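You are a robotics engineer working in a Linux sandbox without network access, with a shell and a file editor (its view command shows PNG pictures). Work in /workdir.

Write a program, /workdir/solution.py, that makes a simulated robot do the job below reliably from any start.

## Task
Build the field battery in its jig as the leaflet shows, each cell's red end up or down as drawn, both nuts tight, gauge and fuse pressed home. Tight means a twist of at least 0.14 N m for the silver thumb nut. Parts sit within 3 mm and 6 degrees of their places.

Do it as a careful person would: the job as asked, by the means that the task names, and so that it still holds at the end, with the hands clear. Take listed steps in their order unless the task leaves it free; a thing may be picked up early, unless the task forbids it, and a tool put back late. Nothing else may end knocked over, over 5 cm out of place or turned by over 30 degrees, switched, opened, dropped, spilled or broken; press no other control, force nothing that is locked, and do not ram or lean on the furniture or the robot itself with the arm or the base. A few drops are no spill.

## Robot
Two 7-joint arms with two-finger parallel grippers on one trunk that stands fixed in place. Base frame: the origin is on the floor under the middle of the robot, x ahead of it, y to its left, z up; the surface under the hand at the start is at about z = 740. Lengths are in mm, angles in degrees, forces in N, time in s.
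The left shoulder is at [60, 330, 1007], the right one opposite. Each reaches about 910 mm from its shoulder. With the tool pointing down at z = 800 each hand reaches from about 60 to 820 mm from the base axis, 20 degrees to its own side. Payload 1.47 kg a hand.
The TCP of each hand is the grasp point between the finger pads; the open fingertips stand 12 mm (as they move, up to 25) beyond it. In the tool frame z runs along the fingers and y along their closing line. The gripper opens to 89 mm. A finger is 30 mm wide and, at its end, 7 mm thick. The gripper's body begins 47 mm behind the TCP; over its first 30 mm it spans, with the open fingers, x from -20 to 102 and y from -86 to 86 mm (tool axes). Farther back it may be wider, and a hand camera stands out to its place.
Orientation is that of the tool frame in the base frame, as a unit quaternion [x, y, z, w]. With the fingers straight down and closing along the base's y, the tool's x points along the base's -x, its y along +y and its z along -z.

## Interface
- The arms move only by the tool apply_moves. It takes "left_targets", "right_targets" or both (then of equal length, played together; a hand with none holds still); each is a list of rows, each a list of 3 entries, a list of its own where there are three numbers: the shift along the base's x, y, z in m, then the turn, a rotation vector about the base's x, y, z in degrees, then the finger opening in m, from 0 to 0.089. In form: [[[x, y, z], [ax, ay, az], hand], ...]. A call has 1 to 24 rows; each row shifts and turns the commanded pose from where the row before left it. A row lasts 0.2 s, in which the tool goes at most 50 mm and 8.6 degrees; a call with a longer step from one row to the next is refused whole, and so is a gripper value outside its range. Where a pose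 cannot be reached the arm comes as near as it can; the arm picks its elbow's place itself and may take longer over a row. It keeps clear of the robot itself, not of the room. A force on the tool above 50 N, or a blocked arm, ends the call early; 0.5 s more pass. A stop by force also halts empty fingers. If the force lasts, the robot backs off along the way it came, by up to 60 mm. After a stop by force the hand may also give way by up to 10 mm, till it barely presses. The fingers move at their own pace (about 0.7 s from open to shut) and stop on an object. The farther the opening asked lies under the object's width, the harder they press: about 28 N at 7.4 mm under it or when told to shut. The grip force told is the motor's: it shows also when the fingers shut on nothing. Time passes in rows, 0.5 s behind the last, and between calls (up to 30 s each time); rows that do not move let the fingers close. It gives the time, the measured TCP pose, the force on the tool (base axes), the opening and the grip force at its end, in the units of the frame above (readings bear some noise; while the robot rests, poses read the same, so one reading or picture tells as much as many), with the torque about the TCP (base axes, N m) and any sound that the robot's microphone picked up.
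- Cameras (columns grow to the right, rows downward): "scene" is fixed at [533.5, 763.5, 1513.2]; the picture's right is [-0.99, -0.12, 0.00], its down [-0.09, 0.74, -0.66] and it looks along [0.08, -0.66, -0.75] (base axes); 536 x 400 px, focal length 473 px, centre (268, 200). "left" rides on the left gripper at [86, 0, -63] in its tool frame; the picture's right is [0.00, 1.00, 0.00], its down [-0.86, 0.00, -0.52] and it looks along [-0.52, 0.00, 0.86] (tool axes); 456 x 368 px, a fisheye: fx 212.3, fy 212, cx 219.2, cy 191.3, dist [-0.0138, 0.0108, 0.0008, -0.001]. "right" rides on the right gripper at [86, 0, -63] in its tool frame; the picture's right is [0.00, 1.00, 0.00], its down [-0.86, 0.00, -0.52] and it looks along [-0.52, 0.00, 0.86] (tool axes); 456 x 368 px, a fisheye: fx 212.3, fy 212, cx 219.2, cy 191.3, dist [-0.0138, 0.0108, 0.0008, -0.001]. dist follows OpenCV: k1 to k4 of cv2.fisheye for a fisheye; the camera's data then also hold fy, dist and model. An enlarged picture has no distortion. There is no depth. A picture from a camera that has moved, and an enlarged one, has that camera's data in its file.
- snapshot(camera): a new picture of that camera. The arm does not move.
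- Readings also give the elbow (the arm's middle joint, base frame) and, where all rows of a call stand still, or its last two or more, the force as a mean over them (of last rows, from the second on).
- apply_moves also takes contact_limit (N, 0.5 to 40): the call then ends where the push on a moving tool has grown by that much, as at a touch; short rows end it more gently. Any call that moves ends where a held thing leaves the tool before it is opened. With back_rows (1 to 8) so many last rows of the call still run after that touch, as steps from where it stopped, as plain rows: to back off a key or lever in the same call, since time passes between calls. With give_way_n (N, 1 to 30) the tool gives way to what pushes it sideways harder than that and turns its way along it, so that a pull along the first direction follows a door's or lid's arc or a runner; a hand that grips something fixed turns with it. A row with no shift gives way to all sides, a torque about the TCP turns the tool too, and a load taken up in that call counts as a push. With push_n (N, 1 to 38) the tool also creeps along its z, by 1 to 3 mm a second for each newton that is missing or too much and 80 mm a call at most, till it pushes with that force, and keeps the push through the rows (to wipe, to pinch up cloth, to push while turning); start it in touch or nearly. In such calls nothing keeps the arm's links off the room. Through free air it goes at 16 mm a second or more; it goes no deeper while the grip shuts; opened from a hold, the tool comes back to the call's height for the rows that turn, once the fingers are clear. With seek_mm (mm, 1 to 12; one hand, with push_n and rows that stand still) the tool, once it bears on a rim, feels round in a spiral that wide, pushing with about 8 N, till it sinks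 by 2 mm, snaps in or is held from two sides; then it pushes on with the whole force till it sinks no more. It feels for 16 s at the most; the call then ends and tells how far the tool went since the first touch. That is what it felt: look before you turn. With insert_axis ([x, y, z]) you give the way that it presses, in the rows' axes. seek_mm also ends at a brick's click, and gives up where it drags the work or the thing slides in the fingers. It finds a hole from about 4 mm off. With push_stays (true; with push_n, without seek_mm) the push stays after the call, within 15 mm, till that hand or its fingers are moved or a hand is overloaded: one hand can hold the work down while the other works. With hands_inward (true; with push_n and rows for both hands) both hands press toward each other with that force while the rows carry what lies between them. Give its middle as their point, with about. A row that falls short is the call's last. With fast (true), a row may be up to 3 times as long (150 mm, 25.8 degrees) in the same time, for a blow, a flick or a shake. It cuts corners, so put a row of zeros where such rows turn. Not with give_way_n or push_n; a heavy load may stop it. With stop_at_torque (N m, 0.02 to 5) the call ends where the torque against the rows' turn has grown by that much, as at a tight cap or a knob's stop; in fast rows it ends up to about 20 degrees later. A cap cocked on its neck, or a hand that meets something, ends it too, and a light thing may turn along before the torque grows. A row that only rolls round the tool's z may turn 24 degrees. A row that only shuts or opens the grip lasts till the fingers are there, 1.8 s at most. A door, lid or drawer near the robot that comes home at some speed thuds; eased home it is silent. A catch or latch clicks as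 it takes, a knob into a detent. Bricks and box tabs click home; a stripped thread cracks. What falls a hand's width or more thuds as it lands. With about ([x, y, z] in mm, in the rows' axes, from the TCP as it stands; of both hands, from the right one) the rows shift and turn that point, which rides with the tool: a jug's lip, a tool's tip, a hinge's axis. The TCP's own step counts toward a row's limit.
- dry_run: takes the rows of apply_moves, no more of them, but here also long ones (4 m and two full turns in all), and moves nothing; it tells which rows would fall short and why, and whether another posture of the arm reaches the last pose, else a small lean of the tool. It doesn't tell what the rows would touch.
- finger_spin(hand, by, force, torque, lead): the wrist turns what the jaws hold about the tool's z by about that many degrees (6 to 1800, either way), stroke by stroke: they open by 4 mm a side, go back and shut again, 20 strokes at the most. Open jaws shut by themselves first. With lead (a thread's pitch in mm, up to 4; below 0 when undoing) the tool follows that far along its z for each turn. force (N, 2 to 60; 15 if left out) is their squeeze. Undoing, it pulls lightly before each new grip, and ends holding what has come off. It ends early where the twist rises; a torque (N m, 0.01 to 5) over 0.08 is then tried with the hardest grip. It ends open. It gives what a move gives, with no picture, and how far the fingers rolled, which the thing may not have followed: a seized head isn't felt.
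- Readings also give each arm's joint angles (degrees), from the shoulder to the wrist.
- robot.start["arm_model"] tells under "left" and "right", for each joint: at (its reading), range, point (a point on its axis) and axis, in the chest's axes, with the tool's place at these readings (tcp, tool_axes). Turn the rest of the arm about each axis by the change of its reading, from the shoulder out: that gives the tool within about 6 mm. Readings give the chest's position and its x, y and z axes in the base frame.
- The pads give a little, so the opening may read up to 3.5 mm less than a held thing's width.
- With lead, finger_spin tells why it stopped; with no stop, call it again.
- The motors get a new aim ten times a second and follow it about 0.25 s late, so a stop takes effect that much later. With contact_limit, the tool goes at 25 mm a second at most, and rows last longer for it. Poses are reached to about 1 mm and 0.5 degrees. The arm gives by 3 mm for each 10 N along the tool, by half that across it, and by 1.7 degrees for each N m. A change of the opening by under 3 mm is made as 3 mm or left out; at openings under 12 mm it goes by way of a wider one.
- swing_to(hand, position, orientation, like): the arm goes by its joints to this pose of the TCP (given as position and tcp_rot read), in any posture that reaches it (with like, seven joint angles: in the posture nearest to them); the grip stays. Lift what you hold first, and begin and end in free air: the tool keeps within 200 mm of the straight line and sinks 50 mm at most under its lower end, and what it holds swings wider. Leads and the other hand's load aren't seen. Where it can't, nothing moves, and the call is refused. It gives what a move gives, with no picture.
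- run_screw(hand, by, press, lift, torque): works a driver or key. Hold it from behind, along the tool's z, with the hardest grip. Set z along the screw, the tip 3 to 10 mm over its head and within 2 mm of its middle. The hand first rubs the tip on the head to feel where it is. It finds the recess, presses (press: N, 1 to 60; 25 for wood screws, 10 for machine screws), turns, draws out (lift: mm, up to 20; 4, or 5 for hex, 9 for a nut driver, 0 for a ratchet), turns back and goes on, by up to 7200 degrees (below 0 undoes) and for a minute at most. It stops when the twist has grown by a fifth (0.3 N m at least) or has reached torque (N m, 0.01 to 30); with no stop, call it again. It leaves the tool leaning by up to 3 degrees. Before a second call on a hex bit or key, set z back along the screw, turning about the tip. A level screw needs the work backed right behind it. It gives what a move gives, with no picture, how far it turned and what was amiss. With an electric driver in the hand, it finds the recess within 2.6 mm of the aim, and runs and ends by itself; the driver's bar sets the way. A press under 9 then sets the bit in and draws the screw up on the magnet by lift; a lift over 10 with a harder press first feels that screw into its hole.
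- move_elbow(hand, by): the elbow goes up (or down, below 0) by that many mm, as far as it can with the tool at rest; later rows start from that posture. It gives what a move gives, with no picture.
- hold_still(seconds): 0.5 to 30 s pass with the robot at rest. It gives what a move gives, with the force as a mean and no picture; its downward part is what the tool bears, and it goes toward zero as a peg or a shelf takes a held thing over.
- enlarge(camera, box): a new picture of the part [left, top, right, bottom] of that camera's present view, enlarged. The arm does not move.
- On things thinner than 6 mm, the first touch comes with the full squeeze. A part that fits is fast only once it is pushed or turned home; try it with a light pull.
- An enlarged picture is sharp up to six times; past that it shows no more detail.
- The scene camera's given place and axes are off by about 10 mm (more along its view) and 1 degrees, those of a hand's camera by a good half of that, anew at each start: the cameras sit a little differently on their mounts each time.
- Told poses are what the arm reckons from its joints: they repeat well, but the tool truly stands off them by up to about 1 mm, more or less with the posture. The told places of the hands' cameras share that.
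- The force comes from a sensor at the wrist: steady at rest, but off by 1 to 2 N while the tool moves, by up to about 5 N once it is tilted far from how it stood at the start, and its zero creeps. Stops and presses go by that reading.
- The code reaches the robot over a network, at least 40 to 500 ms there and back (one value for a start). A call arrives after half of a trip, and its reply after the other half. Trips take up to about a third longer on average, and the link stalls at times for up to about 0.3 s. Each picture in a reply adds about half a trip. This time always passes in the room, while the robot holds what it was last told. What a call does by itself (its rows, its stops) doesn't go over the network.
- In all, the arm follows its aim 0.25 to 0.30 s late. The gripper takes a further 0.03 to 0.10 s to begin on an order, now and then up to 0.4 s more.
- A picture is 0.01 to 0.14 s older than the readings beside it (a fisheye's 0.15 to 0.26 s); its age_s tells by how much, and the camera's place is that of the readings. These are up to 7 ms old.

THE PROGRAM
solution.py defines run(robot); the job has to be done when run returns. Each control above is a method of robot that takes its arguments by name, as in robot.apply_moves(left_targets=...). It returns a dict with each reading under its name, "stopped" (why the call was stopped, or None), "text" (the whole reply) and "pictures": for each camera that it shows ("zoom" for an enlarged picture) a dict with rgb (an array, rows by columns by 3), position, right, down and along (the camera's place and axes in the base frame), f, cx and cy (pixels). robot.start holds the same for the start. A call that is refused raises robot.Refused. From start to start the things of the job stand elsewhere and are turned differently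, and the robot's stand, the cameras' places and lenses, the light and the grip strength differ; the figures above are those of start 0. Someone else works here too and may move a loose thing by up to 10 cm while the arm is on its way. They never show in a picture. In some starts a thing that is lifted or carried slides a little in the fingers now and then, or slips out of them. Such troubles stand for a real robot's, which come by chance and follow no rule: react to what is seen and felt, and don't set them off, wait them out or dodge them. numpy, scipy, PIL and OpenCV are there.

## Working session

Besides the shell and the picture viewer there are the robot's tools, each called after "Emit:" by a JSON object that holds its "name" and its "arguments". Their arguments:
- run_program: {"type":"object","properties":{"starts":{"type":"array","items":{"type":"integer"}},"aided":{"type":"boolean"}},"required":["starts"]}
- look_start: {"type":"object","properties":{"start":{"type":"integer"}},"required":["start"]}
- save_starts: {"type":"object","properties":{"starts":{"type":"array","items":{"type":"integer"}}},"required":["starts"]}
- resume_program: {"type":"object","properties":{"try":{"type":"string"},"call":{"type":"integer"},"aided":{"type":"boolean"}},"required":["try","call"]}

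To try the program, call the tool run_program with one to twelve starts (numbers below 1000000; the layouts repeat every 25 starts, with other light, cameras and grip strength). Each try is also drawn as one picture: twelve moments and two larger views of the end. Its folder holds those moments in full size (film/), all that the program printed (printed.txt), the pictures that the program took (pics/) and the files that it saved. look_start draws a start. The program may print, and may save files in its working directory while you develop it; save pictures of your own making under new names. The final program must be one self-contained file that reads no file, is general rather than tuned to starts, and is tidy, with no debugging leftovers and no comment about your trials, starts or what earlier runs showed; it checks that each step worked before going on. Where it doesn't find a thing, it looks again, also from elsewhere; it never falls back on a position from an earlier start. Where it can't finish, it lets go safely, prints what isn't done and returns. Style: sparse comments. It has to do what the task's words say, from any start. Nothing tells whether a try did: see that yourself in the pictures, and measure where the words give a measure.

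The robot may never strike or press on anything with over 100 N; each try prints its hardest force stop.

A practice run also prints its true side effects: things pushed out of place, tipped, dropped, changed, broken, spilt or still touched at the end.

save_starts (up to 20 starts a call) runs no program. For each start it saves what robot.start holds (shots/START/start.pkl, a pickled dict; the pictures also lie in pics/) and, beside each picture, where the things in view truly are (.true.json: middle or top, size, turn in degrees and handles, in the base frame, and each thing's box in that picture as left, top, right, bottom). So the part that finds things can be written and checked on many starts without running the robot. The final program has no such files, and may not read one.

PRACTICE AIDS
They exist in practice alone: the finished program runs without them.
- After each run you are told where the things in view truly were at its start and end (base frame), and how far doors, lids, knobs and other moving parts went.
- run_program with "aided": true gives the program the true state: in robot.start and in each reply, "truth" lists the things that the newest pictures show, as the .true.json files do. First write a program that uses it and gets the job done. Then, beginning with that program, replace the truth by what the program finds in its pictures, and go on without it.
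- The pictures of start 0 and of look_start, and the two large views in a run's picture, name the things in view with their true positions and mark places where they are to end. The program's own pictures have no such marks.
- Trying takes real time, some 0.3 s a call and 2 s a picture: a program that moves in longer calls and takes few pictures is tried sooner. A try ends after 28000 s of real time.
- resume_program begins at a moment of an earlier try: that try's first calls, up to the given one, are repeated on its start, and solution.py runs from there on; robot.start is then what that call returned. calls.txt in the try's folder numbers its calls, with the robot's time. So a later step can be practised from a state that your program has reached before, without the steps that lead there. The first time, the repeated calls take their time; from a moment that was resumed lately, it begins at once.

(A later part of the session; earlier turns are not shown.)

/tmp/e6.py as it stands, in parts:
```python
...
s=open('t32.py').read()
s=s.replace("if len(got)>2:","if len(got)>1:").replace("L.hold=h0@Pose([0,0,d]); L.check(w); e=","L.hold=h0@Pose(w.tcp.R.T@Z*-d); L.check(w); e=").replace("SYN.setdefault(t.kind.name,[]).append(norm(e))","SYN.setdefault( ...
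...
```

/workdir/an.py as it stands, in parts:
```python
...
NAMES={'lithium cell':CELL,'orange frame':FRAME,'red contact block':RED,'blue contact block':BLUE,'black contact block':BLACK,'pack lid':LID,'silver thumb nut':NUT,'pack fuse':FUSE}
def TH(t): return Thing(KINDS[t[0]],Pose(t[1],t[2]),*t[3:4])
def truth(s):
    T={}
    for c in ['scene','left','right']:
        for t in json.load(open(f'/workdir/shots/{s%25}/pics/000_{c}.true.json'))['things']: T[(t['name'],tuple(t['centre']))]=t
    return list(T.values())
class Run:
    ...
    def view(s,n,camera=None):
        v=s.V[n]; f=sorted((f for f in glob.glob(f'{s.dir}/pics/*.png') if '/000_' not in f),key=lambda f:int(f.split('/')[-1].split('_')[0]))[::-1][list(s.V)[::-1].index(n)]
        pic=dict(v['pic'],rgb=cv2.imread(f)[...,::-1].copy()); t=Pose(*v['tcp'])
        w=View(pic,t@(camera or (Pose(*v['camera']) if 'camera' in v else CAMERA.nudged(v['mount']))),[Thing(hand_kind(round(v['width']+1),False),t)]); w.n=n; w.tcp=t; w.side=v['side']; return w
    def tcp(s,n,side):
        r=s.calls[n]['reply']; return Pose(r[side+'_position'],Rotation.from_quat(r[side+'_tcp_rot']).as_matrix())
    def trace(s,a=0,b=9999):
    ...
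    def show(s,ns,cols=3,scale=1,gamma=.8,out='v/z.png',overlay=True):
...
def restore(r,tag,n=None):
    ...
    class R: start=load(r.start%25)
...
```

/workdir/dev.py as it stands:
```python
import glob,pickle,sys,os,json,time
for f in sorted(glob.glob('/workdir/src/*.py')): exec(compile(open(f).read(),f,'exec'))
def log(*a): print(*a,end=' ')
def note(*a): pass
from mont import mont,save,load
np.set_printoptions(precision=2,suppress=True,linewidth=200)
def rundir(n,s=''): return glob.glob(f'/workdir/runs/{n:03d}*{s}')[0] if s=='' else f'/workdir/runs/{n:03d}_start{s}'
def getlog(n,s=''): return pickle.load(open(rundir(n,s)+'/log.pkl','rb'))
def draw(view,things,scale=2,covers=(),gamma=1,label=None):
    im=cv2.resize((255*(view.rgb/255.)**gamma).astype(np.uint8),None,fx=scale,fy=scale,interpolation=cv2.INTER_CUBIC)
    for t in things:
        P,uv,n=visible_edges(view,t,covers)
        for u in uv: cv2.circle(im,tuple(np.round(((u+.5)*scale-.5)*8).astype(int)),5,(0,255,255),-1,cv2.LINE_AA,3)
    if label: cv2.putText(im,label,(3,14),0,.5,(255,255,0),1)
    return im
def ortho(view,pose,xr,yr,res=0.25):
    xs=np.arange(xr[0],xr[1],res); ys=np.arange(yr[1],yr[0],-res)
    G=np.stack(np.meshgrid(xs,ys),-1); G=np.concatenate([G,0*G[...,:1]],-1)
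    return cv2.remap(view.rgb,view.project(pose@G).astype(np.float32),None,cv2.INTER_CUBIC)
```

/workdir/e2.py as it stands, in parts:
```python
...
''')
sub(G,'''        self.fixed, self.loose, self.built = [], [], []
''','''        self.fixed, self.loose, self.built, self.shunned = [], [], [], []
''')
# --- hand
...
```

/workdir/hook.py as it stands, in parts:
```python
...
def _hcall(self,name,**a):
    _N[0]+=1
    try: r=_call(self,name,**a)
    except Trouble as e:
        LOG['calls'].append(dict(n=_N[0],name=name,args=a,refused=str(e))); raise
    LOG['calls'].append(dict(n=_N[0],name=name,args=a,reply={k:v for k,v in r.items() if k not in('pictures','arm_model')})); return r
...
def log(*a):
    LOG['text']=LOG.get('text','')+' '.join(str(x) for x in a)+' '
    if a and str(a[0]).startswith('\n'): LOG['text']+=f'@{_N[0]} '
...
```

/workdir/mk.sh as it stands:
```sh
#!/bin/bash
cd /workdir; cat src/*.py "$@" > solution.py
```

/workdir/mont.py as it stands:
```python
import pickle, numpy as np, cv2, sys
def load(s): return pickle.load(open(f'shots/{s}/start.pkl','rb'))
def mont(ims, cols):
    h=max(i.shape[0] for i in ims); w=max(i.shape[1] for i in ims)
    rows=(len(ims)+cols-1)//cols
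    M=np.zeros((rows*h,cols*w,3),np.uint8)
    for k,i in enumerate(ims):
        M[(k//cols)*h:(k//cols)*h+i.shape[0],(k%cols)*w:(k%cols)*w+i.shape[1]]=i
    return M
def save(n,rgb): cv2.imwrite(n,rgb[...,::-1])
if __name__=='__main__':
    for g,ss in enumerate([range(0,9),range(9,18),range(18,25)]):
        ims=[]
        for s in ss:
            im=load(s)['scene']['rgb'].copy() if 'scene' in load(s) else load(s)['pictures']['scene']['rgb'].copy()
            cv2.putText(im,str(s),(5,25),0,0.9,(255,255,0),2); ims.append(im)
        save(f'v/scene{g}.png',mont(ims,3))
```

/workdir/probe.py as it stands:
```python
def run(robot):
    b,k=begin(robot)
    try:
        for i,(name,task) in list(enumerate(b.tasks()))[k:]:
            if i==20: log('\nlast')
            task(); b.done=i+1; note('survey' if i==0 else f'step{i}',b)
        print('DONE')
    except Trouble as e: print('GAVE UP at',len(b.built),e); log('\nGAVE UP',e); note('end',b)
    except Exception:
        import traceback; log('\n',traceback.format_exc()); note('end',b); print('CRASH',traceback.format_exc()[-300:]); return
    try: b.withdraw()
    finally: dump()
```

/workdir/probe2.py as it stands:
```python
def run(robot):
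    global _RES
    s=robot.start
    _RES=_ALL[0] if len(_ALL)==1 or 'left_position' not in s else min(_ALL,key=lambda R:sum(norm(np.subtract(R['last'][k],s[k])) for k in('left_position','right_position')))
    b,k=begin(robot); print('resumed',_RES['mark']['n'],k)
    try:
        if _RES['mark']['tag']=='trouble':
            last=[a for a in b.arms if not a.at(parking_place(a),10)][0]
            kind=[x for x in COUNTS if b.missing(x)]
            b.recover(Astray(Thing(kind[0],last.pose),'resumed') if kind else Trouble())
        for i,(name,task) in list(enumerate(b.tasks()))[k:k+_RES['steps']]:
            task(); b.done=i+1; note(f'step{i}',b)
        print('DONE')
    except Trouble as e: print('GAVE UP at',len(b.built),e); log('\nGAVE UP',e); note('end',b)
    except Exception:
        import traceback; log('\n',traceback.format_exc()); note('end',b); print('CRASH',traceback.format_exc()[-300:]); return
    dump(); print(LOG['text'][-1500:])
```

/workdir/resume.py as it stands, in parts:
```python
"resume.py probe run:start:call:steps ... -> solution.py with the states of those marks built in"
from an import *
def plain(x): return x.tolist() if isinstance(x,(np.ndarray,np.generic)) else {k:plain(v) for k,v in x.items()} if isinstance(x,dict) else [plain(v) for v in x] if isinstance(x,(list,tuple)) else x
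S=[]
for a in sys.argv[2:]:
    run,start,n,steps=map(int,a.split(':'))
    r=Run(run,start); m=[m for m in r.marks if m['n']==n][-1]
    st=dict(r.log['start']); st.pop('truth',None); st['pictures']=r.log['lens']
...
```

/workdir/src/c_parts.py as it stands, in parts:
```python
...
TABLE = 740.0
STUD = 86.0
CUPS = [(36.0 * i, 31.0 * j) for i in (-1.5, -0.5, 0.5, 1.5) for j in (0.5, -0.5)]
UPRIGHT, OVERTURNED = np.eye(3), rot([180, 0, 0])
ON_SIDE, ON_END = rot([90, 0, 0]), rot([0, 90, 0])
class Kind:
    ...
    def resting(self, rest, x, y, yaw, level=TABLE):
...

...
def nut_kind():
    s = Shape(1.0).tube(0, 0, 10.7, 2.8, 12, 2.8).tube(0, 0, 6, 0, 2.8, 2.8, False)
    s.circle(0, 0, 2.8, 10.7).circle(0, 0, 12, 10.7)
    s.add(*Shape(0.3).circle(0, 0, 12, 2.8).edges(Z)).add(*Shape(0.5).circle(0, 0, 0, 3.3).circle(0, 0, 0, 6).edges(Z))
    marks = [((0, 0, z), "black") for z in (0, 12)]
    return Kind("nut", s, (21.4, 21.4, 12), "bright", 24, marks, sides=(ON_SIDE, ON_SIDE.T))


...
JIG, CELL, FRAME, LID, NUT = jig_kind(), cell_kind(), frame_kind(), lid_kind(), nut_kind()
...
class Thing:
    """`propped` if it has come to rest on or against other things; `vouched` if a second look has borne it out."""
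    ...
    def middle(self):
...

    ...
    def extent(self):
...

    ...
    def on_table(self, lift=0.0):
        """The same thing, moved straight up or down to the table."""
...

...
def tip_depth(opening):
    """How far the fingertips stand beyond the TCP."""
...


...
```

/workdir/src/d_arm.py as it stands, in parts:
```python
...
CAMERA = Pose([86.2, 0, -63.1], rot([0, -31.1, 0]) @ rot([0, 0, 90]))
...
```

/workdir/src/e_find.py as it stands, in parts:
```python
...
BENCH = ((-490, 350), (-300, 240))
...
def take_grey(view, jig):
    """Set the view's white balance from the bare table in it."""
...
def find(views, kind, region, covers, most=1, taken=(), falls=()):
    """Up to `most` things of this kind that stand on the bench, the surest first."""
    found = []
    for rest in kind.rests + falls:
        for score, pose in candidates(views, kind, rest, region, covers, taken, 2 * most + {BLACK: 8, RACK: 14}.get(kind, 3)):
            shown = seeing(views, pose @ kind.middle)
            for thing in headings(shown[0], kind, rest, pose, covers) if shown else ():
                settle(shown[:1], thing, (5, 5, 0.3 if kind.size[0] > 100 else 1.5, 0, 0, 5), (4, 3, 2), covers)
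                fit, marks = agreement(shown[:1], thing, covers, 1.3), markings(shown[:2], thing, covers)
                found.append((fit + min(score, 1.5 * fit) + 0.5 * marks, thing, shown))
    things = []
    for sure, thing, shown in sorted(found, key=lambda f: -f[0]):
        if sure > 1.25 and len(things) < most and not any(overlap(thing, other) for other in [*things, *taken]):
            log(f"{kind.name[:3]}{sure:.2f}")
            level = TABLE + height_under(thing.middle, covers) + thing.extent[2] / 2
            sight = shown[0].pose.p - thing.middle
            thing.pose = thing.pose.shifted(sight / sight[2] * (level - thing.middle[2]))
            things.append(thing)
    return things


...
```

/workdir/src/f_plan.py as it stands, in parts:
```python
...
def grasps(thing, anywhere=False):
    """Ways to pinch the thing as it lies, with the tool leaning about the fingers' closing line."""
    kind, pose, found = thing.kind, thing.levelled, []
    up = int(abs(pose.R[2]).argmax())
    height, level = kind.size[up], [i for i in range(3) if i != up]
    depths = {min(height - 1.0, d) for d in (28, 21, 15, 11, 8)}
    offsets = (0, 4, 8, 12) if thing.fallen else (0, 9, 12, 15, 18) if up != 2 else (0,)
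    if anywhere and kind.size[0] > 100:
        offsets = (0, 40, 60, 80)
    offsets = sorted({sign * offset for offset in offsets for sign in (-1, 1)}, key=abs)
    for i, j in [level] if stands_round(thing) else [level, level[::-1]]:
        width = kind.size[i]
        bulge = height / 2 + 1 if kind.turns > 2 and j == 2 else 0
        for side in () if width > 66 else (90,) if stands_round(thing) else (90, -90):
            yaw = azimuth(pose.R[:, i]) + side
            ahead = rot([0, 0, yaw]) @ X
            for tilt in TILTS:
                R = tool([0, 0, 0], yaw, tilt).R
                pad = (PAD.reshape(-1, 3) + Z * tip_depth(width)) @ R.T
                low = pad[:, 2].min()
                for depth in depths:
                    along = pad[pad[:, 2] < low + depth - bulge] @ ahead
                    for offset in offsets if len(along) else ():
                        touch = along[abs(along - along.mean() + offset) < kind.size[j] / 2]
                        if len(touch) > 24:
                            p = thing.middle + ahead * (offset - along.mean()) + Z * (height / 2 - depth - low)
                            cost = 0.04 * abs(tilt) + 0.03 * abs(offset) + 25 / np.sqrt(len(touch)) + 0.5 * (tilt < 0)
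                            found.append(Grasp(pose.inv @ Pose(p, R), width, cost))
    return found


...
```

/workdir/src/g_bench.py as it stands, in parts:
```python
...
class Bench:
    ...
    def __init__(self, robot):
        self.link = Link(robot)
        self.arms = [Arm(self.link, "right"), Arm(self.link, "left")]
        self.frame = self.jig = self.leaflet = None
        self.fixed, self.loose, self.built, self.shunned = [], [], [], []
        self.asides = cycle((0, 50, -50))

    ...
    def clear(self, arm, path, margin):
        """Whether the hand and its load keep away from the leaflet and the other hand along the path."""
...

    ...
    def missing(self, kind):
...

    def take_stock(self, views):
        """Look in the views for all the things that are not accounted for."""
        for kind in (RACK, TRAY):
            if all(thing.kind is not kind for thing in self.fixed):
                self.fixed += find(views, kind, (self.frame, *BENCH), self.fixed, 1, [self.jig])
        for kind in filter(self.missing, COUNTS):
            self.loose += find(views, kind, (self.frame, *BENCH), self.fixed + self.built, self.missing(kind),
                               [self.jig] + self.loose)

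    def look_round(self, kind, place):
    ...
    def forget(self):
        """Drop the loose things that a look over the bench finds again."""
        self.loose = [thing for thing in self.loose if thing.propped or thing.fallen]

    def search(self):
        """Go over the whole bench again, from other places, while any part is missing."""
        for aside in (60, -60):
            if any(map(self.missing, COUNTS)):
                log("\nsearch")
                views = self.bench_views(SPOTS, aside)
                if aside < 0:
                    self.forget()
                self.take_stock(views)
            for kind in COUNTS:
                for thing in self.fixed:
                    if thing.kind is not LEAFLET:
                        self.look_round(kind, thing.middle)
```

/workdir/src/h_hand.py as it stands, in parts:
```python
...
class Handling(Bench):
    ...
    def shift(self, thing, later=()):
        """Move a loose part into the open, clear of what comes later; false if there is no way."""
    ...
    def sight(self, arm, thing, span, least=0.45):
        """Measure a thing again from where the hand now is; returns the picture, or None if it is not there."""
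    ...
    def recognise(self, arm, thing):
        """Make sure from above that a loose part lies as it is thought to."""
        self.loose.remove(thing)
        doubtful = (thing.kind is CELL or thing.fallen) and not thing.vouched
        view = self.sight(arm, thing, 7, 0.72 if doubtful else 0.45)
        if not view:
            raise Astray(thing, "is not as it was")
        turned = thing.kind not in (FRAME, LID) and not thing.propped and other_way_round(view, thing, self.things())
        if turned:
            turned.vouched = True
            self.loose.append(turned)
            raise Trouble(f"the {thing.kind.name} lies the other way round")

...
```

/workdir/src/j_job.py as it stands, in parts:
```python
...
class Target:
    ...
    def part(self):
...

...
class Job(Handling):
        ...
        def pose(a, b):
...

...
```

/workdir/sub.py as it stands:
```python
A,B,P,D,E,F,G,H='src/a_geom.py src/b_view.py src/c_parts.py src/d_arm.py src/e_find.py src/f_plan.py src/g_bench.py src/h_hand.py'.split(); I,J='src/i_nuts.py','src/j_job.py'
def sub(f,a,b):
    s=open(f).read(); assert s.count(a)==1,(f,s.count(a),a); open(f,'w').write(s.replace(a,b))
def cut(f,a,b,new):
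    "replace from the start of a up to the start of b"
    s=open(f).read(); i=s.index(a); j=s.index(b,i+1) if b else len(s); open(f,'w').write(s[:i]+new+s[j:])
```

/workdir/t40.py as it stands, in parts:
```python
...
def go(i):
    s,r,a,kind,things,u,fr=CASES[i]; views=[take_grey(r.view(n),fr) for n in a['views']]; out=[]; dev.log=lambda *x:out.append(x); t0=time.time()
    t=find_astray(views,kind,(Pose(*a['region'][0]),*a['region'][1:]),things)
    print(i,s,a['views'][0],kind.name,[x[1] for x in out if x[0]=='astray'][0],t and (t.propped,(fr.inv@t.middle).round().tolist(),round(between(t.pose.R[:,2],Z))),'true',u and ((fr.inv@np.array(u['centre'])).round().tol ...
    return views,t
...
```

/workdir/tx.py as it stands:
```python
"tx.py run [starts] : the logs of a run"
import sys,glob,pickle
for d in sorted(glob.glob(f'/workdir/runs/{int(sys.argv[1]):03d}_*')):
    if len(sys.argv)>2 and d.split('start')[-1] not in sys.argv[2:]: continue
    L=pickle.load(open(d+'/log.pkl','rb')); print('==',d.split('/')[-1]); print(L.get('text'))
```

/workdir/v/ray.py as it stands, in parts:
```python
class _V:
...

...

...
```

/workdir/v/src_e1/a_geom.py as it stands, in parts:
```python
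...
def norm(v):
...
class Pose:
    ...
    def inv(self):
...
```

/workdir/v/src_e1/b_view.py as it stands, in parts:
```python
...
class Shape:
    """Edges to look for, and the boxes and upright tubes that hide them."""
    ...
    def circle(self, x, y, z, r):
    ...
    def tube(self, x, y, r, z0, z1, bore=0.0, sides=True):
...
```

View /workdir/v/z.png

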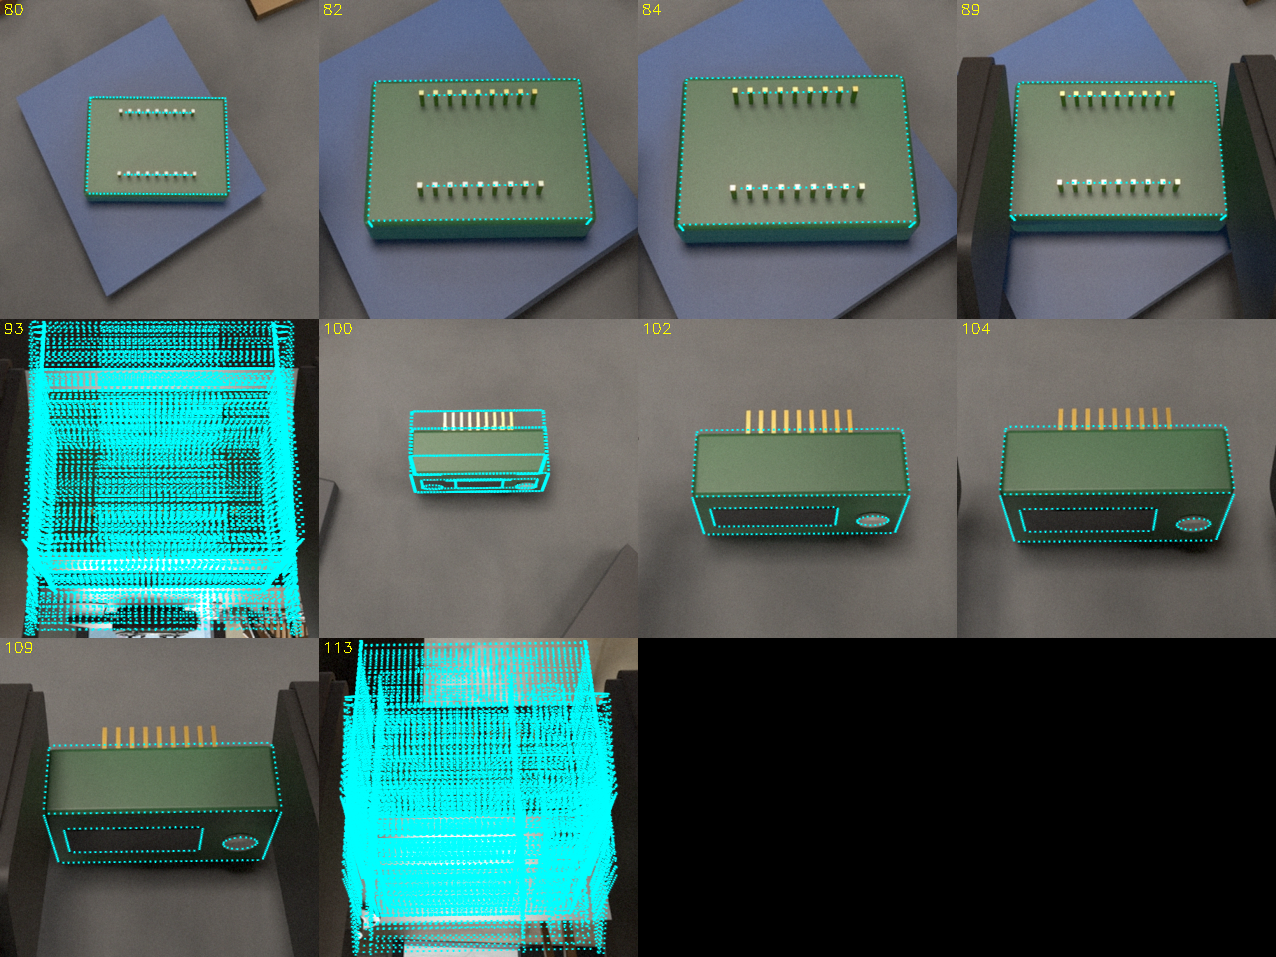

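Emit:
{"name": "resume_program", "arguments": {"try": "031_start76", "call": 451, "aided": true}}

```text
start 76: the program ran to its end; ended at 1624 s after 201 calls; force stops 0; side effects: none; picture: runs/033_start76/film.png
truly, at the start (base frame, mm): lithium cell middle [299.0, 684.0, 772.0], turned 122.0 degrees; lithium cell middle [310.0, 382.0, 772.0], turned -52.0 degrees; lithium cell middle [354.0, 537.0, 778.0], turned -59.0 degrees; lithium cell middle [571.0, 721.0, 772.0], turned 107.0 degrees; lithium cell middle [357.0, 440.0, 772.0], turned -122.0 degrees; lithium cell middle [364.0, 664.0, 772.0], turned -73.0 degrees; lithium cell middle [205.0, 600.0, 772.0], turned -61.0 degrees; lithium cell middle [413.0, 516.0, 778.0], turned -59.0 degrees; orange frame middle [480.0, 347.0, 749.0], turned -58.0 degrees; red contact block middle [496.0, 67.0, 747.0], turned 43.0 degrees; blue contact block middle [642.0, 154.0, 747.0], turned -149.0 degrees; black contact block middle [545.0, 137.0, 747.0], turned -39.0 degrees; pack lid middle [432.0, 278.0, 749.0], turned -52.0 degrees; silver thumb nut middle [461.0, 649.0, 746.0], turned 180.0 degrees; silver thumb nut middle [321.0, 611.0, 746.0], turned 81.0 degrees; charge gauge module middle [577.0, 222.0, 749.0], turned -95.0 degrees
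truly, at the end (base frame, mm): lithium cell middle [608.0, 408.0, 780.0], turned 47.0 degrees; lithium cell middle [627.0, 378.0, 780.0], turned 130.0 degrees; lithium cell middle [589.0, 438.0, 780.0], turned -135.0 degrees; lithium cell middle [543.0, 452.0, 780.0], turned 126.0 degrees; lithium cell middle [582.0, 391.0, 780.0], turned -107.0 degrees; lithium cell middle [570.0, 468.0, 780.0], turned -133.0 degrees; lithium cell middle [601.0, 361.0, 780.0], turned -69.0 degrees; lithium cell middle [563.0, 422.0, 780.0], turned -60.0 degrees; orange frame middle [586.0, 414.0, 809.0], turned -58.0 degrees; red contact block middle [557.0, 460.0, 820.0], turned 123.0 degrees; blue contact block middle [586.0, 414.0, 820.0], turned 123.0 degrees; black contact block middle [615.0, 369.0, 820.0], turned -58.0 degrees; pack lid middle [585.0, 414.0, 836.0], turned -58.0 degrees; silver thumb nut middle [539.0, 487.0, 848.0], turned 161.0 degrees; silver thumb nut middle [439.0, 537.0, 746.0], turned 91.0 degrees; pack fuse middle [826.0, 235.0, 743.0], turned -2.0 degrees
resumed 451 16
GAVE UP at 14 the nut was missed by the fingers
ck nut left 6.1 tilt 20 @517 s0.91 r0.35 s0.72 s0.71 
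TROUBLE the nut was missed by the fingers @528 nut2.34 nut1.59 astray [1.5  1.41 1.38] (False, [-182.0, -55.0, 6.0]) 
pick nut left 6.1 tilt 20 @533 s0.91 r0.32 s0.71 s0.68 
TROUBLE the nut was missed by the fingers @544 nut2.25 nut1.66 astray [1.41 1.35 1.33] (False, [-182.0, -56.0, 6.0]) 
pick nut left 3.2 tilt 15 @551 s0.74 r-0.37 
TROUBLE the nut lies the other way round @553 
pick nut left 6.1 tilt 20 @553 s0.91 r0.33 s0.72 s0.73 
TROUBLE the nut was missed by the fingers @564 nut2.31 nut1.51 astray [1.44 1.38 1.37] (False, [-183.0, -57.0, 6.0]) 
pick nut left 3.3 tilt 15 @569 s0.75 r-0.35 
TROUBLE the nut lies the other way round @571 
search @571 gau2.04 fus2.41 
pick nut left 6.1 tilt 20 @598 s0.48 r0.05 s0.40 
TROUBLE the nut does not show between the fingers @602 nut2.32 nut1.68 astray [1.51 1.42 1.41] (False, [-183.0, -57.0, 6.0]) 
pick nut left 6.1 tilt 20 @607 s0.90 r0.31 s0.68 s0.74 
TROUBLE the nut was missed by the fingers @618 nut2.19 nut1.65 astray [1.4  1.38 1.32] (False, [-183.0, -57.0, 6.0]) 
pick nut left 6.1 tilt 20 @623 s0.90 r0.30 s0.71 s0.71 
TROUBLE the nut was missed by the fingers @634 nut2.25 nut1.51 astray [1.49 1.38 1.37] (False, [-183.0, -59.0, 6.0]) 
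pick nut left 3.5 tilt 20 @639 s0.78 r-0.35 
TROUBLE the nut lies the other way round @641 
pick nut left 6.2 tilt 20 @641 s0.89 r0.34 s0.71 s0.73 
TROUBLE the nut was missed by the fingers @652 
GAVE UP the nut was missed by the fingers @652
```

```bash
cd /workdir; python tx.py 33 | head -8 | cut -c1-200; python - <<'EOF'
from an import *
r=Run(33,76); r.trace(517,529); r.show([n for n in r.V if 517<n<529][:4],4,0.7)
for f in r.fits:
    if f['views'][0] in (519,521,523): print(f['views'],TH(f['after']).middle, TH(f['after']).pose.R[2,2])
print(r.tcp(526,'left'))
EOF
```

```text
== 033_start76
nut2.34 nut1.64 astray [1.51 1.16 1.15] (False, [-183.0, -52.0, 6.0]) 
pick nut left 2.2 tilt 0 @455 s0.80 r-0.35 
TROUBLE the nut lies the other way round @457 
pick nut left 6.1 tilt 20 @457 s0.90 r0.39 s0.72 s0.74 
TROUBLE the nut was missed by the fingers @468 nut2.25 nut1.69 astray [1.34 1.17 1.16] (False, [-183.0, -52.0, 6.0]) 
pick nut left 2.2 tilt 0 @473 s0.81 r-0.31 
TROUBLE the nut lies the other way round @475 
517 enlarge
518 apply l 18 d=-0.4,52.5,-117.8 w=104 g=37  > 453.4,548.0,897.4 F=0.3,0.1,0.0 M=-0.02,0.01,-0.02 w=37.2 g=0.0 
519 enlarge
520 apply l 6 d=0.6,0.1,-109.1 w=0 g=37 {'contact_limit': 6} > 454.4,548.2,788.0 F=0.2,0.0,0.0 M=0.00,0.00,-0.03 w=36.7 g=0.1 
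521 enlarge
522 apply l 4 d=0.1,0.1,-15.3 w=0 g=37 {'contact_limit': 6} > 454.2,548.4,772.7 F=0.6,-0.2,0.2 M=0.04,0.05,-0.05 w=36.7 g=0.1 
523 enlarge
524 apply l 4 d=0.1,-0.3,-1.0 w=0 g=37 {'contact_limit': 6} > 455.0,548.0,771.9 F=0.3,-0.4,0.4 M=0.06,0.01,-0.05 w=36.7 g=0.1 
525 apply l 3 d=-0.0,-0.0,-2.1 w=0 g=37 {'contact_limit': 3} > 454.9,548.1,769.7 F=0.3,0.0,0.2 M=0.01,0.01,-0.04 w=36.7 g=0.0 
526 apply l 1 d=0.0,0.0,0.0 w=0 g=9  > 456.1,548.7,772.9 F=1.2,1.2,4.6 M=0.04,0.08,-0.05 w=8.0 g=0.6 
527 apply l 2 d=0.0,0.0,0.0 w=0 g=9  > 456.1,548.7,772.9 F=1.2,1.2,4.7 M=0.04,0.08,-0.06 w=8.0 g=1.1 
528 apply l 1 d=0.0,0.0,0.0 w=0 g=37  > 456.1,548.5,773.1 F=0.4,0.0,0.2 M=0.01,0.02,-0.04 w=36.7 g=0.0 
  -- trouble
529 apply l 7 d=1.3,0.6,127.2 w=0 g=37  > 456.1,548.8,897.3 F=0.2,-0.5,-0.1 M=0.08,0.01,-0.06 w=36.7 g=0.1 
[519] [442.34 540.11 746.  ] -0.9999999999999998
[519] [443.79 540.83 746.  ] 0.9999999999999997
[521] [442.32 540.23 746.  ] -0.9999999999999998
[523] [442.28 539.98 746.  ] -0.9999999999999997
[456.1, 548.7, 772.9] [165.2, 47.7, -28.8]
```

View /workdir/v/z.png

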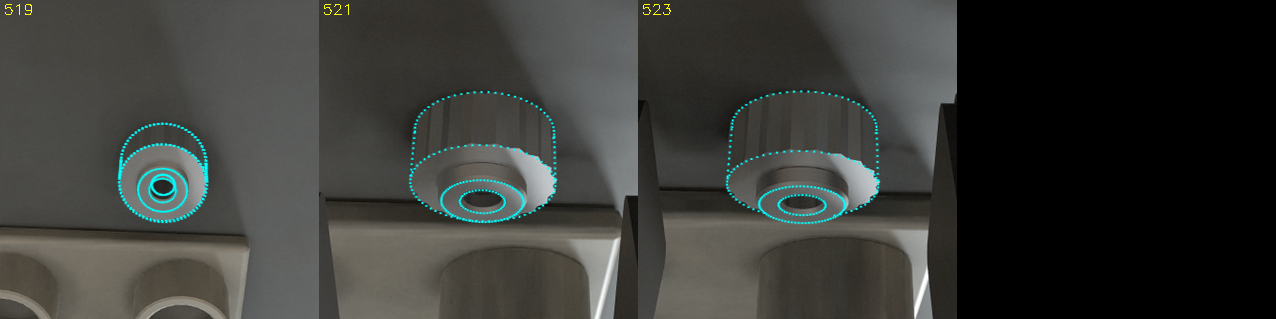

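```bash
cd /workdir && python - <<'EOF'
from sub import *
sub(F,'''        bulge = height / 2 + 1 if kind.turns > 2 and j == 2 else 0
''','''        bulge, half = height / 2 + 1 if kind.turns > 2 and j == 2 else 0, kind.size[j] / 2
        if kind is NUT and thing.fallen:
            bulge, half = COLLAR if up == 2 else height / 2 - 1, 3
''')
sub(F,"touch = along[abs(along - along.mean() + offset) < kind.size[j] / 2]","touch = along[abs(along - along.mean() + offset) < half]")
sub(F,"offsets = (0, 4, 8, 12) if thing.fallen","offsets = (0, 2.5, 5, 8, 12) if thing.fallen")
sub(P,'''    s = Shape(1.0).tube(0, 0, 10.7, 2.8, 12, 2.8).tube(0, 0, 6, 0, 2.8, 2.8, False)
    s.circle(0, 0, 2.8, 10.7)''','''    s = Shape(1.0).tube(0, 0, 10.7, COLLAR, 12, 2.8).tube(0, 0, 6, 0, COLLAR, 2.8, False)
    s.circle(0, 0, COLLAR, 10.7)''')
sub(P,"STUD = 86.0\n","STUD = 86.0\nCOLLAR = 2.8\n")
EOF
cat > t53.py <<'EOF'
"offline: righting fallen parts"
from an import *
import dev; dev.log=lambda *a:None
r=Run(31,int(sys.argv[1]))
for kind in (NUT,):
    b=restore(r,'step15' if sys.argv[1]=='76' else 'survey'); o=[]
    t=[t for t in b.loose if t.kind is kind][0]; t.pose=kind.resting(OVERTURNED,*([442.3,540] if sys.argv[1]=='76' else t.middle[:2]),t.pose.yaw+25)
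    def pick(plan,thing):
        b.loose.remove(thing); b.k=thing.kind
        P=[s.part@plan.grasp.hold for s in plan.stops]; T=Thing(b.k,plan.stops[1].part)
        tl=lambda p: round(np.degrees(np.arcsin(p.R[2,0])))
        c=plan.grasp.hold.inv@np.array([[0,0,2.8],[0,0,12.]])-Z*tip_depth(21.4)
        o.append(f"{plan.arm.side[0]} c{plan.cost:.1f} w{plan.grasp.width} tilt {tl(P[0])}>{tl(P[1])} up {T.pose.R[2,2]:.2f} lift {T.middle[2]-T.extent[2]/2-TABLE:.0f} g{plan.grasp.cost:.1f} {c[:,[0,2]].round(1).tolist()}\n")
    def put(arm,stop): b.loose.append(Thing(b.k,Thing(b.k,stop.part).levelled).on_table())
    b.pick,b.put_down=pick,put
    t0=time.time()
    for i in range(5):
        f=[t for t in b.loose if t.fallen]
        if not f: break
        if not b.shift(f[0]): o.append('NOWAY'); break
    print(kind.name,*o,f'{time.time()-t0:.0f}s',flush=True)
EOF
(timeout 560 python t53.py 76 > v/a.txt 2>&1 &) ; timeout 560 python t53.py 84; sleep 8; cat v/a.txt
```

```text
nut l c10.0 w21.4 tilt -10>70 up -0.17 lift 0 g6.2 [[-9.9, -3.8], [-8.3, 5.2]]
 r c12.8 w21.4 tilt -10>70 up 0.98 lift 5 g5.2 [[-13.8, -4.7], [-4.8, -6.3]]
 13s
nut l c9.3 w21.4 tilt -10>70 up -0.17 lift 0 g6.2 [[-9.9, -3.8], [-8.3, 5.2]]
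 l c12.3 w21.4 tilt -10>70 up 0.98 lift 5 g5.2 [[-13.8, -4.7], [-4.8, -6.3]]
 18s
```

```bash
cd /workdir && python - <<'EOF'
from sub import *
sub(F,"bulge, half = COLLAR if up == 2 else height / 2 - 1, 3","bulge, half = COLLAR + 1.5 if up == 2 else height / 2 - 1, 3")
EOF
(timeout 560 python t53.py 76 > v/a.txt 2>&1 &) ; timeout 560 python t53.py 84; sleep 8; cat v/a.txt
```

```text
nut r c11.8 w21.4 tilt 60>-20 up -0.17 lift 2 g6.7 [[-8.5, -4.2], [-16.4, 0.4]]
 r c12.3 w21.4 tilt 60>-20 up 0.98 lift 2 g7.1 [[-3.6, 1.2], [-8.2, -6.7]]
 10s
nut l c14.2 w21.4 tilt 60>-20 up -0.17 lift 2 g6.7 [[-8.5, -4.2], [-16.4, 0.4]]
 r c13.0 w21.4 tilt 70>-10 up 0.98 lift 2 g7.4 [[-11.0, -0.3], [-14.2, -8.9]]
 13s
```

```bash
cd /workdir && cat >> probe2.py <<'EOF'
_persevere=Job.persevere
def _short(self,action,*a):
    n=[0]
    def act(*a):
        n[0]+=1
        if n[0]>7: raise SystemError('enough')
        return action(*a)
    return _persevere(self,act,*a)
Job.persevere=_short
EOF
python resume.py probe2.py 31:76:451:1; python -c "import solution"
```

```text
(no output)
```

Emit:
{"name": "resume_program", "arguments": {"try": "031_start76", "call": 451, "aided": true}}

```text
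start 76: the program ran to its end; ended at 1403 s after 180 calls; force stops 0; side effects: none; picture: runs/034_start76/film.png
truly, at the start (base frame, mm): lithium cell middle [299.0, 684.0, 772.0], turned 122.0 degrees; lithium cell middle [310.0, 382.0, 772.0], turned -52.0 degrees; lithium cell middle [354.0, 537.0, 778.0], turned -59.0 degrees; lithium cell middle [571.0, 721.0, 772.0], turned 107.0 degrees; lithium cell middle [357.0, 440.0, 772.0], turned -122.0 degrees; lithium cell middle [364.0, 664.0, 772.0], turned -73.0 degrees; lithium cell middle [205.0, 600.0, 772.0], turned -61.0 degrees; lithium cell middle [413.0, 516.0, 778.0], turned -59.0 degrees; orange frame middle [480.0, 347.0, 749.0], turned -58.0 degrees; red contact block middle [496.0, 67.0, 747.0], turned 43.0 degrees; blue contact block middle [642.0, 154.0, 747.0], turned -149.0 degrees; black contact block middle [545.0, 137.0, 747.0], turned -39.0 degrees; pack lid middle [432.0, 278.0, 749.0], turned -52.0 degrees; silver thumb nut middle [461.0, 649.0, 746.0], turned 180.0 degrees; silver thumb nut middle [321.0, 611.0, 746.0], turned 81.0 degrees; charge gauge module middle [577.0, 222.0, 749.0], turned -95.0 degrees
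truly, at the end (base frame, mm): lithium cell middle [628.0, 377.0, 780.0], turned 130.0 degrees; lithium cell middle [544.0, 451.0, 780.0], turned 126.0 degrees; lithium cell middle [582.0, 391.0, 780.0], turned -107.0 degrees; lithium cell middle [570.0, 468.0, 780.0], turned -133.0 degrees; lithium cell middle [601.0, 361.0, 780.0], turned -69.0 degrees; lithium cell middle [563.0, 421.0, 780.0], turned -60.0 degrees; orange frame middle [586.0, 414.0, 809.0], turned -58.0 degrees; red contact block middle [557.0, 459.0, 820.0], turned 123.0 degrees; blue contact block middle [586.0, 414.0, 820.0], turned 123.0 degrees; black contact block middle [615.0, 368.0, 820.0], turned -58.0 degrees; pack lid middle [586.0, 414.0, 836.0], turned -58.0 degrees; silver thumb nut middle [540.0, 487.0, 848.0], turned 161.0 degrees; silver thumb nut middle [631.0, 341.0, 847.0], turned -131.0 degrees; pack fuse middle [826.0, 235.0, 743.0], turned -2.0 degrees; charge gauge module middle [577.0, 222.0, 749.0], turned -95.0 degrees; pack base middle [585.0, 414.0, 794.0], turned -58.0 degrees
resumed 451 16
DONE
nut1.67 nut1.58 astray [0.97 0.81 0.8 ] (False, [-229.0, -78.0, 17.0]) 
search @457 nut1.31 
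pick nut left 1.9 tilt 0 @484 s0.37 
TROUBLE the nut is not as it was @486 nut1.36 nut1.30 astray [1.17 0.94 0.87] (False, [-515.0, -50.0, 11.0]) 
pick nut left 12.1 tilt 60 @490 s0.42 
TROUBLE the nut is not as it was @493 nut1.49 nut1.48 astray [0.68 0.56 0.54] (False, [-523.0, -91.0, 11.0]) 
search @497 nut1.41 astray [1.04 0.87 0.87] (True, [-121.0, -3.0, 11.0]) 
pick nut left 6.7 tilt 54 @527 s0.50 s0.55 s0.46 
TROUBLE the nut was missed by the fingers @539 nut1.59 nut1.48 astray [0.94 0.88 0.82] (True, [-162.0, 160.0, 21.0]) 
search @546 astray [0.95 0.95 0.84] (True, [-104.0, -10.0, 80.0]) nut2.02 nut1.33 astray [1.21 0.91 0.91] (False, [-94.0, -272.0, 11.0]) 
pick nut right 12.4 tilt 70 @581 s0.92 r0.33 s0.85 s0.82 s0.88 put down m0.80 end -1.3 
pick nut left 1.9 tilt 0 @604 s0.94 r0.33 s0.71 s0.68 s0.76 m0.87 a0.74 m0.92 a0.73 in -3.9 end -0.9 s0.72
```

```bash
cd /workdir; python - <<'EOF'
from an import *
r=Run(34,76); J=Pose(*r.marks[0]['state']['frame']); last=None
for n,c in r.calls.items():
    T=[t for t in c.get('reply',{}).get('truth',[]) if 'nut' in t['name'] and t['centre'][2]<830]
    if T:
        s=[((J.inv@np.array(T[0]['centre'])).round().tolist(),T[0].get('tilt'))]
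        if s!=last: print(n,s)
        last=s
print([(a['views'],a['kind'],a['found'] and (J.inv@TH(a['found']).middle).round().tolist()) for a in r.log['astray']])
EOF
cat > t54.py <<'EOF'
import glob,pickle,re,collections
S=collections.defaultdict(list)
for d in sorted(glob.glob('runs/02[5-9]_*')+glob.glob('runs/03*')):
    try: L=pickle.load(open(d+'/log.pkl','rb'))
    except Exception: continue
    for line in L.get('text','').split('\n'):
        if line.startswith('pick'):
            s=re.findall(r' s(\d\.\d\d)',line)
            if s: S[line.split()[1],' m0' in line or 'put down' in line].append(float(s[0]))
for k in sorted(S): print(k,len(S[k]),sorted(S[k])[:14])
EOF
python t54.py
```

```text
476 [([-528.0, -70.0, 82.0], 0)]
485 [([-94.0, -272.0, 10.0], 90)]
593 [([-93.0, -271.0, 11.0], 90)]
596 [([-94.0, -272.0, 30.0], 90)]
600 [([261.0, -240.0, 45.0], 10)]
601 [([261.0, -240.0, 12.0], 10)]
602 [([261.0, -240.0, 8.0], 10)]
603 [([262.0, -239.0, 6.0], 0)]
617 [([263.0, -238.0, 6.0], 2)]
620 [([262.0, -239.0, 26.0], 2)]
[([455, 457], 'nut', None), ([488, 490], 'nut', [-515.0, -50.0, 11.0]), ([495, 497], 'nut', None), ([525, 527], 'nut', [-121.0, -3.0, 11.0]), ([544, 546], 'nut', None), ([575, 577], 'nut', None), ([579, 581], 'nut', [-94.0, -272.0, 11.0])]
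('black', False) 6 [0.92, 0.94, 0.96, 0.97, 0.97, 0.97]
('black', True) 28 [0.8, 0.92, 0.94, 0.95, 0.96, 0.96, 0.97, 0.97, 0.97, 0.97, 0.97, 0.97, 0.97, 0.97]
('blue', False) 7 [0.8, 0.85, 0.96, 0.97, 0.97, 0.98, 0.98]
('blue', True) 29 [0.76, 0.78, 0.8, 0.82, 0.89, 0.97, 0.97, 0.97, 0.97, 0.98, 0.98, 0.98, 0.98, 0.98]
('cell', False) 96 [0.32, 0.36, 0.53, 0.54, 0.58, 0.63, 0.63, 0.64, 0.64, 0.65, 0.65, 0.67, 0.68, 0.68]
('cell', True) 273 [0.57, 0.64, 0.69, 0.75, 0.76, 0.77, 0.78, 0.78, 0.79, 0.79, 0.79, 0.79, 0.79, 0.8]
('frame', False) 10 [0.56, 0.94, 0.95, 0.95, 0.95, 0.95, 0.96, 0.97, 0.98, 0.99]
('frame', True) 37 [0.52, 0.52, 0.53, 0.88, 0.91, 0.92, 0.92, 0.94, 0.94, 0.94, 0.94, 0.94, 0.95, 0.95]
('fuse', False) 8 [0.07, 0.66, 0.69, 0.75, 0.86, 0.88, 0.92, 0.95]
('fuse', True) 36 [0.77, 0.77, 0.79, 0.8, 0.81, 0.81, 0.81, 0.83, 0.85, 0.86, 0.86, 0.87, 0.89, 0.89]
('gauge', False) 12 [0.22, 0.34, 0.86, 0.88, 0.9, 0.91, 0.91, 0.93, 0.94, 0.96, 0.98, 0.98]
('gauge', True) 34 [0.63, 0.76, 0.83, 0.84, 0.88, 0.89, 0.89, 0.89, 0.89, 0.92, 0.93, 0.93, 0.93, 0.93]
('lid', False) 9 [0.93, 0.93, 0.93, 0.93, 0.95, 0.96, 0.97, 0.97, 0.98]
('lid', True) 40 [0.89, 0.91, 0.91, 0.93, 0.93, 0.93, 0.93, 0.94, 0.94, 0.94, 0.94, 0.94, 0.94, 0.94]
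('nut', False) 47 [0.14, 0.37, 0.42, 0.48, 0.5, 0.54, 0.74, 0.75, 0.78, 0.8, 0.81, 0.81, 0.86, 0.87]
('nut', True) 54 [0.61, 0.69, 0.73, 0.73, 0.77, 0.77, 0.78, 0.87, 0.87, 0.88, 0.88, 0.88, 0.9, 0.9]
('red', False) 8 [0.83, 0.96, 0.96, 0.96, 0.96, 0.96, 0.96, 0.97]
('red', True) 29 [0.74, 0.78, 0.84, 0.85, 0.96, 0.96, 0.96, 0.96, 0.96, 0.96, 0.96, 0.96, 0.96, 0.96]
```

```bash
cd /workdir && python - <<'EOF'
from sub import *
sub(H,'''        view = self.sight(arm, thing, 7, 0.72 if doubtful else 0.45)
        if not view:
''','''        view = self.sight(arm, thing, 7, 0.72 if doubtful else 0.56)
        if not view:
            self.doubted.append(thing)
''')
sub(G,'''        self.fixed, self.loose, self.built, self.shunned = [], [], [], []
''','''        self.fixed, self.loose, self.built = [], [], []
        self.doubted, self.shunned = [], []
''')
sub(G,"    def take_stock(self, views):","    def take_stock(self, views, fallen=False):")
sub(G,'''            self.loose += find(views, kind, (self.frame, *BENCH), self.fixed + self.built, self.missing(kind),
                               [self.jig] + self.loose)
''','''            taken = [self.jig] + self.loose + [thing for thing in self.doubted if thing.kind is kind]
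            self.loose += find(views, kind, (self.frame, *BENCH), self.fixed + self.built, self.missing(kind),
                               taken, kind.falls if fallen else ())
''')
sub(G,'''                self.take_stock(views)
''','''                self.take_stock(views, True)
''')
sub(G,'''        self.loose = [thing for thing in self.loose if thing.propped or thing.fallen]
''','''        self.loose, self.doubted = [thing for thing in self.loose if thing.propped or thing.fallen], []
''')
EOF
cat > t55.py <<'EOF'
"replay surveys offline against the truth"
from an import *
import dev; out=[]; dev.log=lambda *a:out.append(a[0])
for a in sys.argv[1:]:
    n,s=map(int,a.split(':')); r=Run(n,s); out.clear(); t0=time.time()
    b=restore(r,'survey'); J=b.frame; b.fixed=b.fixed[:2]; b.loose=[]
    ns=[k for k in r.V if k<=r.marks[0]['n'] and r.calls[k]['name']=='enlarge' and r.V[k]['camera'][0][0]!=CAMERA.p[0]]
    snaps=[k for k in r.V if r.calls[k]['name']=='snapshot']; ns=[k for k in ns if k>snaps[1]][:15]
    b.take_stock([take_grey(r.view(k),J) for k in ns])
    T=truth(s); bad=[]
    for t in b.loose:
        tt=[u for u in T if NAMES.get(u['name']) is t.kind]
        if tt:
            e=min(norm(t.middle-u['centre']+(t.kind is LID)*4.5*Z) for u in tt)
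            if e>4: bad.append(f'{t.kind.name}{e:.0f}')
    m={}
    for o in out: m[o[:3]]=min(m.get(o[:3],9),float(o[3:]))
    print(a,len(ns),len(b.fixed),len(b.loose),' '.join(f'{k}{v}' for k,v in m.items()),bad,f'{time.time()-t0:.0f}s',flush=True)
EOF
ls -d runs/031* runs/030* | sed 's/runs\/0//;s/_start/:/' | tr '\n' ' ' > v/l.txt; L=($(cat v/l.txt)); (timeout 570 python t55.py ${L[@]:0:12} > v/a.txt 2>&1 &) ; timeout 570 python t55.py ${L[@]:12}; sleep 5; cat v/a.txt
```

```text
31:87 15 4 17 rac1.64 tra2.11 fra1.88 lid1.8 blu2.39 red2.25 gau2.03 fus2.46 cel1.56 bla1.94 nut2.03 [] 20s
31:90 15 4 17 rac1.49 tra2.14 fra1.85 lid1.74 blu2.4 red2.29 gau2.09 fus2.41 cel1.48 bla2.27 nut2.14 [] 21s
31:91 15 4 17 rac1.59 tra2.05 fra1.83 lid1.97 blu2.41 red2.25 gau2.08 fus2.45 cel1.62 bla2.25 nut2.31 [] 22s
31:92 15 4 17 rac1.41 tra2.05 fra1.86 lid2.02 blu2.37 red2.26 gau1.94 fus2.37 cel1.47 bla2.23 nut2.08 [] 22s
30:37 15 4 17 rac1.68 tra2.06 fra1.84 lid1.59 blu2.36 red2.19 gau2.05 fus2.37 cel1.48 bla2.04 nut2.06 ['black block6'] 20s
30:44 15 4 17 rac1.7 tra2.06 fra1.81 lid1.51 blu2.43 red2.32 gau2.0 fus2.06 cel1.35 bla2.32 nut2.23 [] 21s
30:47 15 4 16 rac1.55 tra2.06 fra1.85 lid1.43 blu2.42 red2.26 gau2.04 fus2.33 cel1.4 bla2.25 nut2.04 [] 22s
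30:49 15 4 17 rac1.59 tra2.13 fra1.89 lid1.88 blu2.42 red2.27 gau1.98 fus2.41 cel1.45 bla2.21 nut1.88 [] 22s
```

```bash
cd /workdir && sleep 150; tail -n +5 v/a.txt
```

```text
31:71 15 4 17 rac1.52 tra2.11 fra1.8 lid1.75 blu2.24 red2.09 gau1.99 fus2.31 cel1.38 bla1.72 nut2.08 [] 22s
31:73 15 4 16 rac1.53 tra2.04 fra1.8 blu2.29 red2.31 gau2.05 fus2.26 cel1.64 bla2.2 nut2.28 [] 21s
31:74 15 4 17 rac1.67 tra2.14 fra1.72 lid1.89 blu2.42 red2.22 gau1.77 fus2.41 cel1.3 bla2.23 nut2.09 [] 20s
31:76 15 4 17 rac1.61 tra2.05 fra1.92 lid2.25 blu2.41 red2.38 gau2.07 fus2.38 cel1.57 bla2.28 nut2.33 [] 21s
31:77 15 4 17 rac1.45 tra2.07 fra1.8 lid1.89 blu2.4 red2.03 gau2.13 fus2.39 cel1.33 bla2.2 nut1.92 [] 21s
31:81 15 4 17 rac1.39 tra2.07 fra1.64 lid1.7 blu2.39 red2.31 gau2.05 fus2.43 cel1.4 bla2.21 nut2.2 [] 23s
31:84 15 4 17 rac1.63 tra2.11 fra1.85 lid1.91 blu2.39 red2.25 gau2.07 fus2.37 cel1.56 bla2.23 nut2.17 [] 22s
```

```bash
cd /workdir && sed -i 's/{BLACK: 8, RACK: 14}.get/{BLACK: 8, LID: 12, RACK: 14}.get/' src/e_find.py && (timeout 570 python t55.py 31:73 30:47 30:44 > v/a.txt 2>&1 &) ; timeout 570 python t55.py 31:81 30:37 31:90; sleep 3; cat v/a.txt; (timeout 500 python t33.py 9 23 > v/a.txt 2>&1 &) ; timeout 500 python t33.py 1 20; sleep 10; cat v/a.txt
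```

```text
31:81 15 4 17 rac1.39 tra2.07 fra1.64 lid1.7 blu2.39 red2.31 gau2.05 fus2.43 cel1.4 bla2.21 nut2.2 [] 26s
30:37 15 4 17 rac1.68 tra2.06 fra1.84 lid1.59 blu2.36 red2.19 gau2.05 fus2.37 cel1.48 bla2.04 nut2.06 ['black block6'] 24s
31:90 15 4 17 rac1.49 tra2.14 fra1.85 lid1.74 blu2.4 red2.29 gau2.09 fus2.41 cel1.48 bla2.27 nut2.14 [] 25s
31:73 15 4 17 rac1.53 tra2.04 fra1.8 lid1.33 blu2.29 red2.31 gau2.05 fus2.26 cel1.64 bla2.2 nut2.28 [] 26s
30:47 15 4 16 rac1.55 tra2.06 fra1.85 lid1.43 blu2.42 red2.26 gau2.04 fus2.33 cel1.4 bla2.25 nut2.04 [] 24s
30:44 15 4 17 rac1.7 tra2.06 fra1.81 lid1.51 blu2.43 red2.32 gau2.0 fus2.06 cel1.35 bla2.32 nut2.23 [] 25s
1 |0s| ceL1 ceL2 ceL1 ceL2 ceL1 ceL3 ceR2 H ceL2 H frL3 reL5 blL5 blL5 liL5 nuL2 nuL2 gaL2 fuL5 >shift fuL5 20s
20 |1s| ceR3 ceL2 ceL2 ceL2 ceR3 ceL4 ceL2 H ceL3 H frR3 reL6 blR5 blR5 liR6 nuL3 nuL4 gaR4 fuR5 >shift fuL5 21s
9 gaR2 >shift |2s| ceL3 ceL2 ceL2 ceL2 ceR3 ceL4 ceL2 H ceL2 H frR3 reL7 blR6 blR5 liR6 nuL3 nuL4 gaL3 fuR5 19s
```

```bash
cd /workdir && python - <<'EOF'
from sub import *
sub('hook.py',"    _N[0]+=1\n","    _N[0]+=1\n    if _N[0]>1450: raise SystemError('too long')\n")
EOF
./mk.sh hook.py probe.py && python -c "import solution" && cp -r src v/src_035
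```

```text
(no output)
```

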